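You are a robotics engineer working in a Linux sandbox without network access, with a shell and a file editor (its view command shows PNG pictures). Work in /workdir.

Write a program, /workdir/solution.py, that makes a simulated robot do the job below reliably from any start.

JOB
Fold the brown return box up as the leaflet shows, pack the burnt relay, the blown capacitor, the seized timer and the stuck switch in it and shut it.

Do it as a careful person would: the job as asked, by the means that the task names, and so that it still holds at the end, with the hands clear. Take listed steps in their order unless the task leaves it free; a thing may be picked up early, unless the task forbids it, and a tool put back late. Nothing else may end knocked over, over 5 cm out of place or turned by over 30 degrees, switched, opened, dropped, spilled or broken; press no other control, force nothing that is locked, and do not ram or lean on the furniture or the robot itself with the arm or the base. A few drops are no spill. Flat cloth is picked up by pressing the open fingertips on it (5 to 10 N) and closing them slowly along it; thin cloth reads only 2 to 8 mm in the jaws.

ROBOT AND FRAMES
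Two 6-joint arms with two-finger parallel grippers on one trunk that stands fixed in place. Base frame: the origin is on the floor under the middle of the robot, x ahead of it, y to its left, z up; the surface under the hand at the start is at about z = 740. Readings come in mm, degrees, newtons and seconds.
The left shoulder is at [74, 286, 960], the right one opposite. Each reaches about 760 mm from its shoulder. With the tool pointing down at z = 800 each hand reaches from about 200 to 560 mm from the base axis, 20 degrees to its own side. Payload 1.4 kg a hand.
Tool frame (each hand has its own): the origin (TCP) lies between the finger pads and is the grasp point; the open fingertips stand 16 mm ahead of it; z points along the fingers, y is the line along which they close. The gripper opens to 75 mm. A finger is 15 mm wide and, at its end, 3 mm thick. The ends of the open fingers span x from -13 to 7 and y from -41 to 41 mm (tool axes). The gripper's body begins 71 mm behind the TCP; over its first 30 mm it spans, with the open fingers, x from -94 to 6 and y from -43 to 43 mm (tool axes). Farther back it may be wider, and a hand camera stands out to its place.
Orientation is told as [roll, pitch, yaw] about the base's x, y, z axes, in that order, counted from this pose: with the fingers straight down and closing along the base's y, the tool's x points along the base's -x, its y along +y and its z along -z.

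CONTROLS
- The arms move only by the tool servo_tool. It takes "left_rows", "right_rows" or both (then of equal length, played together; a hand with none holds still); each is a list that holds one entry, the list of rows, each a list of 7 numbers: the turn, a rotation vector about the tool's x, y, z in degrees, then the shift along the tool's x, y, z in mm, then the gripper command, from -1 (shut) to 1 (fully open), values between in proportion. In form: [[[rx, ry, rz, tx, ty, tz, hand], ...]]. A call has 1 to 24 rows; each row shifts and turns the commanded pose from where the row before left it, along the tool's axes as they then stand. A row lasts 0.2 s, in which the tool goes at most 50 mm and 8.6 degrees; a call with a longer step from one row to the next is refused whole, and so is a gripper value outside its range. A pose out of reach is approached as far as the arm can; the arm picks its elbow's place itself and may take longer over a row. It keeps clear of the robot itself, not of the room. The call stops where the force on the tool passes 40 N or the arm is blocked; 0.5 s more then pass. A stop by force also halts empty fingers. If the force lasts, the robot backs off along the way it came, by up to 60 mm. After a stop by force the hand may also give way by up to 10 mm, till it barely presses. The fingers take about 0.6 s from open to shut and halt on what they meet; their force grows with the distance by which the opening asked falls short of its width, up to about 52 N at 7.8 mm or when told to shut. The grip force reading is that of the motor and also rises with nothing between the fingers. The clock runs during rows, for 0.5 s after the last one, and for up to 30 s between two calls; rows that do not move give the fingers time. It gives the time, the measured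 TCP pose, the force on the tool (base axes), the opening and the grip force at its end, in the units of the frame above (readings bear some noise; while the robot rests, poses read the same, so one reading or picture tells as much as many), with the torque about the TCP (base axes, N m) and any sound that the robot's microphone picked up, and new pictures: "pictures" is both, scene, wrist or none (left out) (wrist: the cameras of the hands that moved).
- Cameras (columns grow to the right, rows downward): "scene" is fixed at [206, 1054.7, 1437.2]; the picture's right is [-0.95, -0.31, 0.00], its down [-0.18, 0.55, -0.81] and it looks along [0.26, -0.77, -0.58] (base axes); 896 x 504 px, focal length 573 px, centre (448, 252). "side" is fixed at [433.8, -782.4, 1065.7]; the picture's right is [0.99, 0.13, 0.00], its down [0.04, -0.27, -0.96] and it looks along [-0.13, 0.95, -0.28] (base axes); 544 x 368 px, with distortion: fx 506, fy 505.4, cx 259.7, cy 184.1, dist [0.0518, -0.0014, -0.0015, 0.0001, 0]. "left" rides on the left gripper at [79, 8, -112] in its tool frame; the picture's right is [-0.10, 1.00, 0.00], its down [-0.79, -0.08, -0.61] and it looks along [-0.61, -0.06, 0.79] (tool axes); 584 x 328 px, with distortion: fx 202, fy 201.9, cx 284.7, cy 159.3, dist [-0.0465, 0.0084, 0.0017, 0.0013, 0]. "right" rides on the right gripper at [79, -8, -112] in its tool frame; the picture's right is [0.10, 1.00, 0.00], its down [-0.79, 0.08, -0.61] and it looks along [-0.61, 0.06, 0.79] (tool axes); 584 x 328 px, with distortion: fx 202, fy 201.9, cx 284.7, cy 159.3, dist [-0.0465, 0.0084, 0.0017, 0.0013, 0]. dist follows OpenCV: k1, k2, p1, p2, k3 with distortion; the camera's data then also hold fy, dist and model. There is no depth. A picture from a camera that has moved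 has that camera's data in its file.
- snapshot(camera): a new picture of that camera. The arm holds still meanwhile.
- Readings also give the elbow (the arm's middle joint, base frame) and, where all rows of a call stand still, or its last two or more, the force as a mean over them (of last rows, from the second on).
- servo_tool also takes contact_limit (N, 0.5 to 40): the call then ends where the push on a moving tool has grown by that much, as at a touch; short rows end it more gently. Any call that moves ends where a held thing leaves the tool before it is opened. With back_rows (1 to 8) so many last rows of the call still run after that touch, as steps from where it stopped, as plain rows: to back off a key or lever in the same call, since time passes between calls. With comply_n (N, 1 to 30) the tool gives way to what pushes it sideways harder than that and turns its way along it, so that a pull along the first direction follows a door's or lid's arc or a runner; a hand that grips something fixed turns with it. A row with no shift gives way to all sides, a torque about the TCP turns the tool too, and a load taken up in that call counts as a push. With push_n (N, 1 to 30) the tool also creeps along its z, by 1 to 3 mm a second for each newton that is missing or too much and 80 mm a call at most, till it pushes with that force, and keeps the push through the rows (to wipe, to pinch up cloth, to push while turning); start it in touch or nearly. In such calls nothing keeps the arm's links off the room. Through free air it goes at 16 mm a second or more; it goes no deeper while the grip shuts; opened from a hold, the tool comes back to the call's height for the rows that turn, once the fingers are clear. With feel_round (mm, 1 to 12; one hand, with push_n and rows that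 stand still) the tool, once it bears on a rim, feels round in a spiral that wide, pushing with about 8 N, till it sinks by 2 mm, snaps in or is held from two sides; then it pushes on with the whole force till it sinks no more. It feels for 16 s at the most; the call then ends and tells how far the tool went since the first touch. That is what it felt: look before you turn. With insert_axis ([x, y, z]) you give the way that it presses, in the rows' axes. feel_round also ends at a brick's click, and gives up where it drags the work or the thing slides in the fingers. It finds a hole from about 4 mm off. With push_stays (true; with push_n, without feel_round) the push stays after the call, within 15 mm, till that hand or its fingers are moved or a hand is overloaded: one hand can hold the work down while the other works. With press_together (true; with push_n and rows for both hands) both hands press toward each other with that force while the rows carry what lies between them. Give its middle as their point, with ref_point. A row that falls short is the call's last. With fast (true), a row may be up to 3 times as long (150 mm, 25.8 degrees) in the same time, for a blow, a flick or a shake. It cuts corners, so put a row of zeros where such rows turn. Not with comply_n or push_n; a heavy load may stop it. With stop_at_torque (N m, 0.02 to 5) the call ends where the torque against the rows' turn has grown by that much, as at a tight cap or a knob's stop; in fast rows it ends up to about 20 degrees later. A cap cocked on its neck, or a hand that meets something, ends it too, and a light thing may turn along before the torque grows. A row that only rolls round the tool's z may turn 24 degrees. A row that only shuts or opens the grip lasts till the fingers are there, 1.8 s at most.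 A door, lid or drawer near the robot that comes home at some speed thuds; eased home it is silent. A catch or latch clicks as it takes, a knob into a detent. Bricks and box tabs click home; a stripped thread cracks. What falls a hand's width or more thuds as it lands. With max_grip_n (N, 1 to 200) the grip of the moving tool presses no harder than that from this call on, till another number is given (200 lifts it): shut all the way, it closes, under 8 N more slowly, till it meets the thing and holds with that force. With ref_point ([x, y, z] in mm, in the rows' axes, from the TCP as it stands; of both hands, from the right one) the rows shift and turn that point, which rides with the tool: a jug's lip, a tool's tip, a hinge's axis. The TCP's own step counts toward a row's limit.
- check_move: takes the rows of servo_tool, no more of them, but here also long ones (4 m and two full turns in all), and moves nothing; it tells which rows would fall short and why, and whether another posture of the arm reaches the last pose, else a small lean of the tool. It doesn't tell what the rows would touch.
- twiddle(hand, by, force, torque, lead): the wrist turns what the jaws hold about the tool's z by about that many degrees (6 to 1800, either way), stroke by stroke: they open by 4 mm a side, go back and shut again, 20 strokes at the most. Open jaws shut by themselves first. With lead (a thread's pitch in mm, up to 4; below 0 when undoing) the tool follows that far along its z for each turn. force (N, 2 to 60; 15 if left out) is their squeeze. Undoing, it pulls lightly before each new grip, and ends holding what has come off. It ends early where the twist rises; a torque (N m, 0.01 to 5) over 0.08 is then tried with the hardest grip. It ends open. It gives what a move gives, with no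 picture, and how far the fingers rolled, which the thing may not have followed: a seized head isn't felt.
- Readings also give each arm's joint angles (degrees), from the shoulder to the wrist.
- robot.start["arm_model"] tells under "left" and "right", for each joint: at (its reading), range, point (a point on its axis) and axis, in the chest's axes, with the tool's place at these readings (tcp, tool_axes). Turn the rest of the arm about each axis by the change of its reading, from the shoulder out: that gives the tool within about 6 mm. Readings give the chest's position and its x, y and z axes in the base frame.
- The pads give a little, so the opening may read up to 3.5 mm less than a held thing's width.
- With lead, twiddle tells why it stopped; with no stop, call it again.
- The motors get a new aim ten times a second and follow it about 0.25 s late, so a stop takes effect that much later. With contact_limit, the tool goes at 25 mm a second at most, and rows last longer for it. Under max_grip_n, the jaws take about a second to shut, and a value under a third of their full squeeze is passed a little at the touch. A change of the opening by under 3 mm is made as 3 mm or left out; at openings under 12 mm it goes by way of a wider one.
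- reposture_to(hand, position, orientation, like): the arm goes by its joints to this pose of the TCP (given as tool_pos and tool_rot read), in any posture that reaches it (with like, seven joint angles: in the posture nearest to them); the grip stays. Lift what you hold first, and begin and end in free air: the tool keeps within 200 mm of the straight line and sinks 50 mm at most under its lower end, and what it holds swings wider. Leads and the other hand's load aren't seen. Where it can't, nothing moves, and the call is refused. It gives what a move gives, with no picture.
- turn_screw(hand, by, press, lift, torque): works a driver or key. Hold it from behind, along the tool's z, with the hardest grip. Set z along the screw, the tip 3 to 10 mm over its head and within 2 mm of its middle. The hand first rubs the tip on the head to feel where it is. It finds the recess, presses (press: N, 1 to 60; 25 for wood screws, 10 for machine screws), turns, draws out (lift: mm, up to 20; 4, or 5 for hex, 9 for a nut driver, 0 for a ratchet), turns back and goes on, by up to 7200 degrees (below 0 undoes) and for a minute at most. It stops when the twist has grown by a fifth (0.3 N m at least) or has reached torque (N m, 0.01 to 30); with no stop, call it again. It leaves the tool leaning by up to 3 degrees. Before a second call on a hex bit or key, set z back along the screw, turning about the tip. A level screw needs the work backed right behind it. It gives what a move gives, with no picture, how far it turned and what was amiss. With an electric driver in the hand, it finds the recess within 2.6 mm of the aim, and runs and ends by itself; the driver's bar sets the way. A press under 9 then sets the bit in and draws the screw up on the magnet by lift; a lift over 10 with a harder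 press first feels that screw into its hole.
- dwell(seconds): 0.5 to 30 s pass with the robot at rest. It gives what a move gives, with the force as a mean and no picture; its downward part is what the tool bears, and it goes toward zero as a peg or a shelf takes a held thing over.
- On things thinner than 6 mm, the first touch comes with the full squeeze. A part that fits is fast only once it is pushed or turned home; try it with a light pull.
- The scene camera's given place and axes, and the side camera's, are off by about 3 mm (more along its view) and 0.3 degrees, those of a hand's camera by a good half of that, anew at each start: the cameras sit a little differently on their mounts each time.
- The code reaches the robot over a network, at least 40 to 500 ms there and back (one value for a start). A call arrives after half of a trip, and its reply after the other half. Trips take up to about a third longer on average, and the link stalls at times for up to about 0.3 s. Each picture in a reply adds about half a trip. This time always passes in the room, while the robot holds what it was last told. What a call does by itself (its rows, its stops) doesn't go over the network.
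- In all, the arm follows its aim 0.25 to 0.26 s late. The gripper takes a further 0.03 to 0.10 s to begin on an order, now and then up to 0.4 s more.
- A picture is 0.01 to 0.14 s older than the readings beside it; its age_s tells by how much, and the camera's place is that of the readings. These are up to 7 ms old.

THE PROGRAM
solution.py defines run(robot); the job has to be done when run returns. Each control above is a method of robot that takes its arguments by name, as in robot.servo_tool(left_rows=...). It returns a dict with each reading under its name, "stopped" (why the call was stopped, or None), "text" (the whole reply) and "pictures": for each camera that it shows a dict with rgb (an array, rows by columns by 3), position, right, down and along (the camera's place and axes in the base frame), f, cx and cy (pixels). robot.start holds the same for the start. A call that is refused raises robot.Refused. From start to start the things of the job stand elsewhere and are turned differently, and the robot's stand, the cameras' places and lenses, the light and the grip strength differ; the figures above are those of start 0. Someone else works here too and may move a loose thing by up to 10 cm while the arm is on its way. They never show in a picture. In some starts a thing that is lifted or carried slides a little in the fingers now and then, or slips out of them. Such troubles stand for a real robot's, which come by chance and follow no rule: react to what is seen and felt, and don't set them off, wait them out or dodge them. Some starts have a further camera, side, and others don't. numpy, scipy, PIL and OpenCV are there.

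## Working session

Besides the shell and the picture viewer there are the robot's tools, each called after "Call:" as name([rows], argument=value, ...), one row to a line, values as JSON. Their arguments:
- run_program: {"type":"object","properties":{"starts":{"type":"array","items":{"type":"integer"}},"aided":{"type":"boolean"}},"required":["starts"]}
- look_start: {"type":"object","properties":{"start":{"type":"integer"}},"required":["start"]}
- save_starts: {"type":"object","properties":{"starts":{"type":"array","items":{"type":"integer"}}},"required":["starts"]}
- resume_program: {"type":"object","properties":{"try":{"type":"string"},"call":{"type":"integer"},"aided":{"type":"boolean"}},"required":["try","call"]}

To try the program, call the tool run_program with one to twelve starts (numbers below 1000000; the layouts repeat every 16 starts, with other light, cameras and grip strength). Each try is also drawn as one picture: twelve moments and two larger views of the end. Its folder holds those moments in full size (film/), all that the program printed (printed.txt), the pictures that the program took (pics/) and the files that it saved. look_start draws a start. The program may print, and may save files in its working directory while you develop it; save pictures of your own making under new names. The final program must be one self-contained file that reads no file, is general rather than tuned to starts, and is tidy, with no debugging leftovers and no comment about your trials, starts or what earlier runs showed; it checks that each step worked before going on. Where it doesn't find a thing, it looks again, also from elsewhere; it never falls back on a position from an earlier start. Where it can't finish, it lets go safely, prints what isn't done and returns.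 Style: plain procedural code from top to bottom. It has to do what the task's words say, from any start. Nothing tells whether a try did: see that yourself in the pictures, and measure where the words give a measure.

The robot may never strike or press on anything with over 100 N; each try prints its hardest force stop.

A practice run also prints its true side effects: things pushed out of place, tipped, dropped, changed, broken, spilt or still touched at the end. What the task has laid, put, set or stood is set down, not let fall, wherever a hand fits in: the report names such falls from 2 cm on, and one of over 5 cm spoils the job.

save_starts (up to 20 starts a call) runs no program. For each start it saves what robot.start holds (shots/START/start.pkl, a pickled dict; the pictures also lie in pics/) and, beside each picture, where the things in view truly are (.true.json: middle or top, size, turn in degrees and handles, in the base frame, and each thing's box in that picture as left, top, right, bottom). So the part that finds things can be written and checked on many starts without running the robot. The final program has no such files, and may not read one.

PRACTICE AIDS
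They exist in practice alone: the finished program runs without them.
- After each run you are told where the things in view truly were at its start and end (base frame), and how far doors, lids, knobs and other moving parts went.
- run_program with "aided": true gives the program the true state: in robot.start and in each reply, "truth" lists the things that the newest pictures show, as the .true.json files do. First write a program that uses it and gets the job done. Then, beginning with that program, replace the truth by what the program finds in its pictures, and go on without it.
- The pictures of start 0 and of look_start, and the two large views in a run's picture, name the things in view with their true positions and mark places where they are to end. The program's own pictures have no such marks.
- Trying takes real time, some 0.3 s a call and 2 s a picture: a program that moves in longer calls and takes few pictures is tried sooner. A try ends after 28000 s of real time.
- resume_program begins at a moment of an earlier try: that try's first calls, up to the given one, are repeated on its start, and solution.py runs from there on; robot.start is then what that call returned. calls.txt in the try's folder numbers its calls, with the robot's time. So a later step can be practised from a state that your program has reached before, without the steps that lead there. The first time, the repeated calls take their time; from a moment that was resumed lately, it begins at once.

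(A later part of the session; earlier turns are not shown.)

```bash
cd /workdir; for r in 017 018 019 020 021; do echo == $r; sed -n '/^def run/,$p' runs/${r}_start8/solution.py | cut -c1-240; cut -c1-220 runs/${r}_start8/printed.txt | head -42; done
```

```text
== 017
def run(robot):
    init(robot); snap(); frame()
    p=B(0,25,3); R=ori(S.yaw-90,30,-S.V); go(left=(p+25*UP,R,-1),clear=850); mv('left',[(p,),push('left',p,R,-24*UP-3*S.V)],step=10)
    K=Hinge(B(0,-81.7,1.5),-S.V)
    for k in range(2):
        lift('right',K,104,N=7,T=1.8,top=30); snap(); sh('rest')
        if S.T['front wall']['now']>6: break
    else: return
    roll('right')
    mv('left',[(p,),(p+70*UP,)],pictures='scene'); sh('done')
7 engaged z0=740.2 r [  -2.3 -180.2   -0.8] e [ -1.6 -28.3   1.9] F [-1.  -6.6  1.1] o75 RFe=85 LFe=83 RBe=75 LBe=88 RS=89 LS=86 box [0. 0. 1.] 0.0 0
8 lifted r [  -2.1 -134.    45.6] e [-3.1 -3.6 -2. ] F [ 0.1 -0.1 -0.6] o75 RFe=85 LFe=83 RBe=75 LBe=88 RS=89 LS=86 box [0. 0. 1.] 0.0 0
   polar 40.981620544870566 69.21739467217947
9 rest r [  -1.4 -193.1   82.2] e [-1.4  1.3 -0.9] F [ 3.6 -0.   0. ] o52 RFe=85 LFe=83 RBe=75 LBe=88 RS=89 LS=86 box [0. 0. 1.] 0.0 0
10 rest r [  -1.6 -156.    87.1] e [-1.6  1.3 -0.5] F [ 3.6 -0.   0. ] o52 RFe=85 LFe=83 RBe=75 LBe=88 RS=89 LS=86 box [0. 0. 1.] 0.0 0
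13 engaged z0=739.0 r [  -1.8 -180.    -1.6] e [ -1.1 -28.1   2.3] F [-1.3 -5.6  0.6] o75 RFe=85 LFe=83 RBe=75 LBe=88 RS=89 LS=86 box [0. 0. 1.] 0.0 0
14 lifted r [  -4.8 -134.5   45. ] e [-5.8 -4.4 -1.3] F [-1.6 -0.2 -0.6] o75 RFe=85 LFe=83 RBe=75 LBe=88 RS=89 LS=86 box [0. 0. 1.] 0.0 0
   polar 41.01940039216079 70.04502829694422
15 rest r [  -3.4 -194.8   82. ] e [-3.4 -0.4 -1.2] F [-3.2  0.7  0. ] o51 RFe=85 LFe=83 RBe=75 LBe=88 RS=89 LS=86 box [0. 0. 1.] 0.0 0
16 rest r [  -3.4 -157.7   86.9] e [-3.4 -0.5 -0.8] F [-3.2  0.7  0. ] o51 RFe=85 LFe=83 RBe=75 LBe=88 RS=89 LS=86 box [0. 0. 1.] 0.0 0
== 018
def run(robot):
    init(robot); snap(); frame()
    g=B(-91.5,40,26); Rg=across('left',g,S.U)
    K=Hinge(B(0,-81.7,1.5),-S.V); R=across('right',K.c,K.out,40)
    go(left=(g+35*UP,Rg,jaw(40)),right=(K.at(0,125)+15*UP,R,-1),clear=830); mv('left',[(g,)],step=12)
    mv('left',[(g,None,-1,1)],max_grip_n=25); mv('left',[(g+35*UP,)],step=10,pictures='both'); sh('raised','left')
    mv('right',[(K.at(0,125)+2*UP,),(K.at(0,90)+2*UP,)],step=8,pictures='wrist'); sh('under')
    mv('left',[(g,)],step=10); mv('left',[(g,None,jaw(30),1),(g+50*UP,)],pictures='both'); sh('lowered'); frame()
    p=B(0,25,3); R=ori(S.yaw-90,30,-S.V); go(left=(p+25*UP,R,-1),clear=820); mv('left',[(p,),push('left',p,R,-24*UP-3*S.V)],step=10,pictures='both'); sh('held')
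    roll('right')
    mv('left',[(p,),(p+70*UP,)],pictures='scene'); sh('done')
6 raised l [-90.8  44.   54.3] e [ 0.7  4.  -6.7] F [-0.3  1.4 -0.5] o2 RFe=84 LFe=83 RBe=74 LBe=88 LS=80 box [ 1.1 -8.  18. ] -5.0 8
7 under r [   0.5 -177.9    1.2] e [ 0.5 -6.2 -2.3] F [ 2.8 -4.  -1.1] o0 RFe=84 LFe=83 RBe=74 LBe=88 LS=81 FW=2 box [-1.1  5.  18. ] -3.0 8
9 lowered r [   0.7 -176.6    0.7] e [ 0.7 -4.9 -2.8] F [ 0.8 -0.5 -0.5] o0 RFe=84 LFe=83 RBe=74 LBe=88 RS=89 LS=89 FW=2 WT=2 IW=2 box [-0.1  7.   2. ] -3.0 0
11 held r [  10.2 -183.1    0.8] e [ 0.7 -4.6 -2.7] F [ 0.9 -1.  -0.6] o0 RFe=84 LFe=83 RBe=74 LBe=88 RS=89 LS=89 FW=2 WT=2 IW=2 box [-1.1  0.9  1. ] -1.0 0
12 up r [  0.9 -76.6  91.5] e [ 1.3 -7.8 -1.7] F [ 1.4 -2.6 -1. ] o0 RFe=89 LFe=89 RBe=74 LBe=88 RS=88 LS=86 FW=87 WT=7 IW=6 box [-1.1  0.9  1. ] -1.0 0
13 135 r [ -0.7 -46.5  79.9] e [ -1.1 -11.3   5.9] F [ 0.2 -2.7  1.5] o0 RFe=90 LFe=91 RBe=74 LBe=88 RS=88 LS=86 FW=91 WT=36 IW=13 box [-1.1  0.9  1. ] -1.0 0
14 180 r [ -1.1 -37.5  51.1] e [ 1.4  7.2 12.7] F [-0.7  0.9  3.2] o0 RFe=90 LFe=91 RBe=74 LBe=88 RS=89 LS=88 FW=89 WT=82 IW=12 box [-1.1  0.9  1. ] -1.0 0
15 open r [  0.4 -60.4  50.4] e [3.2 5.9 9.8] F [0.5 0.8 3.5] o46 RFe=87 LFe=87 RBe=74 LBe=88 RS=90 LS=90 FW=38 WT=105 IW=10 box [-1.1  0.9  1. ] -1.0 0
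16 down r [  0.1 -64.2  45.7] e [ 3.1  4.2 19.8] F [1.5 0.8 7.4] o43 RFe=86 LFe=86 RBe=74 LBe=88 RS=91 LS=91 FW=33 WT=111 IW=10 box [-1.1  0.9  1. ] -1.0 0
17 down r [ -0.9 -74.9  38.5] e [ 1.9 -4.1 20.4] F [-1.1 -2.2  7.7] o32 RFe=87 LFe=87 RBe=74 LBe=88 RS=92 LS=92 FW=20 WT=119 IW=8 box [-1.1  0.9  1. ] -1.0 0
18 down r [ -1.  -80.9  37. ] e [ 1.4 -5.6 24.8] F [ 1.2 -0.7 12. ] o22 RFe=88 LFe=88 RBe=74 LBe=88 RS=92 LS=92 FW=18 WT=121 IW=8 box [-1.1  0.9  1. ] -1.0 0
19 down r [ -1.3 -85.5  36.7] e [ 0.7 -6.8 26.4] F [ 1.1 -0.5 12. ] o13 RFe=88 LFe=88 RBe=74 LBe=88 RS=92 LS=92 FW=17 WT=122 IW=6 box [-0.1  1.   1. ] -1.0 0
14.3
20 pinch r [ -1.3 -91.2  29.7] e [  0.6 -10.6  19.4] F [ 1.9 -1.1 10.1] o9 RFe=85 LFe=83 RBe=74 LBe=88 RS=91 LS=92 WT=132 IW=3 box [-0.1  1.   1. ] -1.0 0
31.6
21 let go r [  0.1 -85.3  29.4] e [ 0.1 -6.6  9.4] F [3.  0.5 2.6] o30 RFe=85 LFe=83 RBe=74 LBe=88 RS=91 LS=91 FW=6 WT=128 IW=6 box [-0.1  1.   1. ] -1.0 0
22 let go r [ -3.1 -82.6  87.6] e [-3.1 -3.9 -2.4] F [-0.8 -0.7 -1.5] o70 RFe=85 LFe=83 RBe=74 LBe=88 RS=91 LS=90 FW=20 WT=74 box [-0.1  1.   1. ] -1.0 0
23 done r [ -3.  -82.4  87.4] e [-3.  -3.7 -2.6] F [-0.3  0.5 -0.2] o70 RFe=85 LFe=83 RBe=74 LBe=88 RS=91 LS=90 FW=20 WT=74 box [-0.1  1.   2. ] -1.0 0
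== 019
def run(robot):
    init(robot); snap(); frame()
    g=B(-91.5,40,26); Rg=across('left',g,S.U)
    K=Hinge(B(0,-81.7,1.5),-S.V); R=across('right',K.c,K.out,50)
    go(left=(g+35*UP,Rg,jaw(40)),right=(K.at(0,130)+15*UP,R,-1),clear=830); mv('left',[(g,)],step=12)
    mv('left',[(g,None,-1,1)],max_grip_n=25); mv('left',[(g+40*UP,)],step=10,pictures='both'); sh('raised','left')
    mv('right',[(K.at(0,130)+3*UP,),(K.at(0,92)+3*UP,)],step=8,pictures='wrist'); sh('under')
    mv('left',[(g,)],step=10); mv('left',[(g,None,jaw(30),1),(g+50*UP,)],pictures='both'); sh('lowered'); frame()
    p=B(0,25,3); R=ori(S.yaw-90,30,-S.V); go(left=(p+25*UP,R,-1),clear=820); mv('left',[(p,),push('left',p,R,-20*UP-3*S.V)],step=10,pictures='both'); sh('held')
    roll('right')
    mv('left',[(p,),(p+70*UP,)],pictures='scene'); sh('done')
6 raised l [-91.3  43.9  59.4] e [ 0.2  3.9 -6.6] F [-0.6  0.4 -0.5] o2 RFe=84 LFe=83 RBe=74 LBe=88 LS=80 box [ 1.1 -6.  18. ] -5.0 8
7 under r [  -1.7 -180.     1.9] e [-1.7 -6.3 -2.6] F [ 1.3 -2.7  0.1] o0 RFe=84 LFe=83 RBe=74 LBe=88 LS=80 FW=2 box [-2.1  3.  18. ] -4.0 9
9 lowered r [  -0.5 -178.7    1. ] e [-0.5 -5.  -3.5] F [ 1.2 -1.3 -0.9] o0 RFe=84 LFe=83 RBe=74 LBe=88 RS=89 LS=88 FW=2 WT=2 IW=2 box [-1.1  5.   2. ] -4.0 0
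11 held r [  13.2 -182.8    1.1] e [-0.4 -4.6 -3.4] F [ 0.1 -1.  -1.3] o0 RFe=84 LFe=83 RBe=74 LBe=88 RS=89 LS=88 FW=3 WT=2 IW=2 box [-0.1  1.   1. ] 0.0 0
12 up r [  -0.3 -113.2   84.6] e [ 0.6 -7.9 -2.9] F [ 0.9 -2.1 -0.3] o0 RFe=87 LFe=86 RBe=74 LBe=88 RS=88 LS=86 FW=64 WT=9 IW=8 box [-0.1  1.   1. ] 0.0 0
13 open r [  -2.4 -100.9   67.2] e [-1.2 -6.7 -1.8] F [ 1.3 -2.8 -0.1] o56 RFe=89 LFe=89 RBe=74 LBe=88 RS=87 LS=86 FW=85 WT=6 IW=6 box [-0.1  1.   1. ] 0.0 0
14 backed r [ -1.7 -70.1  58.8] e [  1.4 -10.6   1.7] F [-1.  -4.   1.2] o56 RFe=90 LFe=91 RBe=74 LBe=88 RS=87 LS=86 FW=91 WT=32 IW=13 box [-0.1  1.   1. ] 0.0 0
15 turn r [ -1.5 -58.1  48.6] e [ 0.1 -6.4  5.5] F [ 0.2 -2.9  2.5] o50 RFe=90 LFe=94 RBe=74 LBe=88 RS=88 LS=87 FW=91 WT=68 IW=12 box [-0.1  1.   1. ] 0.0 0
16 level r [ -1.9 -55.7  37.7] e [-3.9 -7.5 10.8] F [-1.1 -3.1  4.1] o44 RFe=90 LFe=93 RBe=74 LBe=88 RS=90 LS=90 FW=90 WT=96 IW=12 box [-0.1  1.   1. ] 0.0 0
17 down r [ -2.  -60.4  36.3] e [-3.4 -6.5 20.2] F [-0.6 -0.9  8.9] o35 RFe=90 LFe=92 RBe=74 LBe=88 RS=90 LS=90 FW=90 WT=98 IW=17 box [-0.1  1.   1. ] 0.0 0
18 down r [ -2.4 -65.4  34.3] e [-4.2 -7.1 21.1] F [-1.  -2.2  9.8] o24 RFe=90 LFe=90 RBe=74 LBe=88 RS=90 LS=90 FW=90 WT=98 IW=34 box [-0.1  1.   1. ] 0.0 0
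9.1
19 down r [ -1.9 -71.6  33.4] e [-2.8 -3.1 21.9] F [-1.2 -0.4  9.8] o15 RFe=90 LFe=90 RBe=74 LBe=88 RS=90 LS=90 FW=90 WT=97 IW=60 box [-0.1  1.   1. ] 0.0 0
11.2
20 pinch r [ -1.6 -73.7  33.3] e [-1.1  2.4 22.4] F [-0.9 -1.2 10.2] o14 RFe=90 LFe=90 RBe=74 LBe=88 RS=90 LS=90 FW=90 WT=96 IW=62 box [-0.1  1.   1. ] 0.0 0
55.3
21 let go r [ -0.9 -71.2  29.3] e [-0.9  7.5  9.3] F [-2.   1.4  2.3] o30 RFe=90 LFe=90 RBe=74 LBe=88 RS=90 LS=90 FW=88 WT=94 IW=47 box [-0.1  1.   1. ] 0.0 0
22 let go r [ -3.5 -78.1  89.7] e [-3.5  0.6 -0.3] F [-1.6  0.4 -1.5] o66 RFe=87 LFe=88 RBe=74 LBe=88 RS=90 LS=90 FW=52 WT=56 IW=32 box [-0.1  1.   1. ] 0.0 0
23 done r [ -3.2 -78.4  89.9] e [-3.2  0.3 -0.1] F [-0.7 -0.1 -0.2] o66 RFe=87 LFe=88 RBe=74 LBe=88 RS=90 LS=90 FW=52 WT=56 IW=32 box [-0.1  1.   2. ] 0.0 0
== 020
def run(robot):
    init(robot); snap(); frame()
    g=B(-91.5,40,26); Rg=across('left',g,S.U)
    K=Hinge(B(0,-81.7,1.5),-S.V); R=across('right',K.c,K.out,50)
    go(left=(g+35*UP,Rg,jaw(40)),right=(K.at(0,130)+15*UP,R,-1),clear=830); mv('left',[(g,)],step=12)
    mv('left',[(g,None,-1,1)],max_grip_n=25); mv('left',[(g+40*UP,)],step=10,pictures='both'); sh('raised','left')
    mv('right',[(K.at(0,130)+3*UP,),(K.at(0,92)+3*UP,)],step=8,pictures='wrist'); sh('under')
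    mv('left',[(g,)],step=10); mv('left',[(g,None,jaw(30),1),(g+50*UP,)],pictures='both'); sh('lowered'); frame()
    p=B(0,25,3); R=ori(S.yaw-90,30,-S.V); go(left=(p+25*UP,R,-1),clear=820); mv('left',[(p,),push('left',p,R,-20*UP-3*S.V)],step=10,pictures='both'); sh('held')
    roll('right')
    mv('left',[(p,),(p+70*UP,)],pictures='scene'); sh('done')
6 raised l [-90.5  44.5  58.8] e [ 1.   4.5 -7.2] F [ 1.2 -1.6 -1.6] o2 RFe=84 LFe=83 RBe=74 LBe=88 LS=80 box [ 1.1 -6.  17. ] -5.0 8
7 under r [  -1.2 -179.9    1.9] e [-1.2 -6.2 -2.6] F [ 1.6 -2.4 -0.7] o0 RFe=84 LFe=83 RBe=74 LBe=88 LS=80 box [-2.1  4.  18. ] -4.0 8
9 lowered r [  -0.2 -179.2    1.3] e [-0.2 -5.5 -3.2] F [ 0.5 -1.8 -1.1] o0 RFe=84 LFe=83 RBe=74 LBe=88 RS=89 LS=88 FW=2 WT=2 IW=2 box [-0.1  5.   2. ] -4.0 0
11 held r [  12.7 -183.4    1.3] e [ 0.2 -5.2 -3.2] F [ 1.  -1.  -0.6] o0 RFe=84 LFe=83 RBe=74 LBe=88 RS=89 LS=88 FW=2 WT=2 IW=2 box [-1.1  0.9  1. ] 0.0 0
12 up r [  -0.4 -113.3   84. ] e [ 0.5 -8.  -3.5] F [ 0.4 -1.5 -1.2] o0 RFe=87 LFe=86 RBe=74 LBe=88 RS=88 LS=86 FW=63 WT=8 IW=7 box [-1.1  0.9  1. ] 0.0 0
13 open r [  -4.  -100.8   66.8] e [-2.8 -6.6 -2.2] F [ 0.7 -1.2 -0.6] o56 RFe=89 LFe=89 RBe=74 LBe=88 RS=88 LS=86 FW=85 WT=6 IW=6 box [-1.1  0.9  1. ] 0.0 0
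14 backed r [ -1.7 -70.8  58.6] e [  1.4 -11.3   1.5] F [-0.6 -4.1  0.9] o56 RFe=90 LFe=91 RBe=74 LBe=88 RS=88 LS=86 FW=91 WT=31 IW=13 box [-1.1  0.9  1. ] 0.0 0
15 turn r [ -1.5 -57.9  48.4] e [ 0.2 -6.3  5.4] F [ 0.3 -2.8  2.5] o50 RFe=90 LFe=94 RBe=74 LBe=88 RS=88 LS=87 FW=91 WT=68 IW=12 box [-1.1  0.9  1. ] 0.0 0
16 level r [ -1.7 -55.2  38. ] e [-3.7 -6.9 11.2] F [-0.9 -3.1  4.4] o44 RFe=90 LFe=93 RBe=74 LBe=88 RS=90 LS=90 FW=90 WT=95 IW=12 box [-1.1  0.9  1. ] 0.0 0
17 down r [ -1.9 -57.6  18.9] e [ 2.6  6.2 14.2] F [-0.5 -0.3  4.8] o44 RFe=90 LFe=92 RBe=74 LBe=88 RS=90 LS=90 FW=90 WT=98 IW=34 box [-1.1  0.9  1. ] 0.0 0
18 down r [ -1.6 -61.9   2.5] e [ 6.4 12.  11.6] F [1.  2.3 3.3] o39 RFe=90 LFe=90 RBe=74 LBe=88 RS=90 LS=90 FW=90 WT=98 IW=45 box [-1.1  0.9  1. ] 0.0 0
1.8
   ! 406.4 ['stopped in row 2 (right hand): the held thing left the tool; the commanded pose is now the measured one']
19 down r [ -3.2 -64.    2.7] e [0. 0. 0.] F [ 0.4 -0.3 -0.6] o31 RFe=90 LFe=90 RBe=74 LBe=88 RS=90 LS=90 FW=90 WT=97 IW=57 box [-1.  -0.1  2. ] 0.0 0
5.5
   ! 408.1 ['stopped in row 3 (right hand): the held thing left the tool; the commanded pose is now the measured one']
20 down r [ -1.9 -71.9   2.2] e [0. 0. 0.] F [0.8 0.9 0.7] o26 RFe=90 LFe=90 RBe=74 LBe=88 RS=90 LS=90 FW=89 WT=80 IW=86 box [-0.1  1.   1. ] -1.0 0
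0.2
21 pinch r [ -3.5 -72.7   6.8] e [-3.5  1.  -5.2] F [ 0.2  0.1 -1.6] o22 RFe=90 LFe=90 RBe=74 LBe=88 RS=90 LS=90 FW=89 WT=83 IW=82 box [ 0.2 -2.   3. ] -2.0 1
5.4
   ! 411.5 ['stopped in row 3 (right hand): the held thing left the tool; the commanded pose is now the measured one']
22 pinch r [ -2.9 -76.7   9.4] e [0. 0. 0.] F [-2.4 -0.7 -0.7] o18 RFe=90 LFe=90 RBe=74 LBe=88 RS=90 LS=90 FW=90 WT=70 IW=108 box [ 1.2 -1.9  2. ] -1.0 0
0.0
23 pinch r [ -2.  -78.3   9.4] e [-2.  -0.6 -2.6] F [ 0.3 -0.6 -1.3] o15 RFe=90 LFe=90 RBe=74 LBe=88 RS=90 LS=90 FW=90 WT=70 IW=108 box [ 1.2 -1.9  2. ] -1.0 0
0.0
24 pinch r [ -1.6 -79.4  10.3] e [-1.6  0.8 -1.7] F [1.2 0.4 0.4] o9 RFe=90 LFe=90 RBe=74 LBe=88 RS=90 LS=90 FW=90 WT=73 IW=107 box [ 1.3 -2.9  2. ] -2.0 0
4.8
25 pinch r [ -2.3 -81.5  10. ] e [-2.3  1.7 -2. ] F [1.8 0.7 0.3] o9 RFe=90 LFe=90 RBe=74 LBe=88 RS=90 LS=90 FW=90 WT=73 IW=108 box [ 1.3 -3.9  2. ] -3.0 0
38.5
26 let go r [ -2.  -80.5  16.6] e [-2.  -1.8 -3.4] F [ 0.3 -0.5 -0.3] o30 RFe=90 LFe=90 RBe=74 LBe=88 RS=90 LS=90 FW=90 WT=70 IW=108 box [ 1.4 -4.9  2. ] -3.0 0
27 let go r [ -2.1 -80.1  86.2] e [-2.1 -1.4 -3.8] F [-2.  -1.3 -1.1] o66 RFe=90 LFe=90 RBe=74 LBe=88 RS=90 LS=90 FW=90 WT=70 IW=108 box [ 1.4 -4.9  2. ] -3.0 0
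28 done r [ -1.6 -80.2  86.4] e [-1.6 -1.5 -3.6] F [-0.7  0.9 -1.8] o66 RFe=90 LFe=90 RBe=74 LBe=88 RS=90 LS=90 FW=90 WT=70 IW=108 box [ 1.4 -4.9  2. ] -3.0 0
== 021
def run(robot):
    init(robot); snap(); frame(); h='right'
    print([k for k in robot.start])
    go(left=(HOME['left'],ori(0)))
    R=across(h,S.o,S.U); p=B(0,-77,55)
    go(right=(p+15*UP,R,-1),clear=820); settle(h,p+15*UP)
    for F in (5,12,20,30):
        mv(h,[(p,),push(h,p,R,-F*UP)] if F==5 else [push(h,p,R,-F*UP)],step=5,pictures='wrist'); sh('press %d'%F)
    print(S.r['text'])
    mv(h,[(p,),(p+50*UP,)],pictures='both'); sh('free')
['stopped', 'text', 'time_s', 'left_tool_pos', 'left_tool_rot', 'left_force', 'left_ft_torque', 'left_opening', 'left_finger_force', 'left_joint angles', 'left_elbow', 'right_tool_pos', 'right_tool_rot', 'right_force', '
6 press 5 r [ -1.5 -76.3  52.9] e [4.6 0.6 7.7] F [-0.7 -0.5  2.2] o0 RFe=90 LFe=90 RBe=74 LBe=88 RS=90 LS=90 FW=90 WT=70 IW=108 box [0. 0. 1.] 0.0 0
7 press 12 r [ -1.9 -75.9  52. ] e [13.1  1.2 20.2] F [ 0.6 -0.8  8.4] o0 RFe=90 LFe=90 RBe=74 LBe=88 RS=90 LS=90 FW=90 WT=70 IW=108 box [0. 0. 1.] 0.0 0
8 press 20 r [ -2.3 -75.3  50.8] e [23.5  2.3 33.7] F [ 0.5  0.3 16.2] o0 RFe=90 LFe=90 RBe=74 LBe=88 RS=90 LS=90 FW=90 WT=70 IW=108 box [0. 0. 1.] 0.0 0
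9 press 30 r [ -2.8 -75.7  49.4] e [37.3  3.  49.8] F [-0.1 -0.  25.3] o0 RFe=90 LFe=90 RBe=74 LBe=88 RS=90 LS=90 FW=90 WT=70 IW=108 box [0. 0. 1.] 0.0 0
time_s: 436.2
left_tool_pos: [302.6, 329.5, 969.4]
left_tool_rot: [-0.6, -0.5, 0.1]
left_force: [0.9, 0.1, -0.1]
left_ft_torque: [0.02, -0.04, -0.02]
left_opening: 0.0
left_finger_force: 23.2
left_joint angles: [-6.2, 3.2, 0.0, 103.6, 72.8, 89.4, -6.1]
left_elbow: [94.0, 304.1, 1224.0]
right_tool_pos: [387.8, -184.8, 805.4]
right_tool_rot: [0.5, -0.6, 81.9]
right_force: [-0.1, 0.0, 25.3]
right_ft_torque: [0.14, -0.04, -0.03]
right_opening: 0.0
right_finger_force: 43.1
right_joint angles: [25.0, 31.8, 0.0, 105.2, 43.1, 89.2, -56.9]
right_elbow: [204.1, -233.2, 1184.1]
right joints allow a turn about the tool's z of: [180.0, -60.0]
chest position: [-0.1, 0.1, 960.0]
chest axes: [[1.0, 0.0, 0.0003], [0.0, 1.0, -0.0001], [-0.0003, 0.0001, 1.0]]
10 free r [  0.7 -77.9 104.9] e [ 0.7 -0.9 -0.1] F [-1.3 -1.1 -0.5] o0 RFe=90 LFe=90 RBe=74 LBe=88 RS=90 LS=90 FW=90 WT=70 IW=108 box [0. 0. 2.] 0.0 0
```

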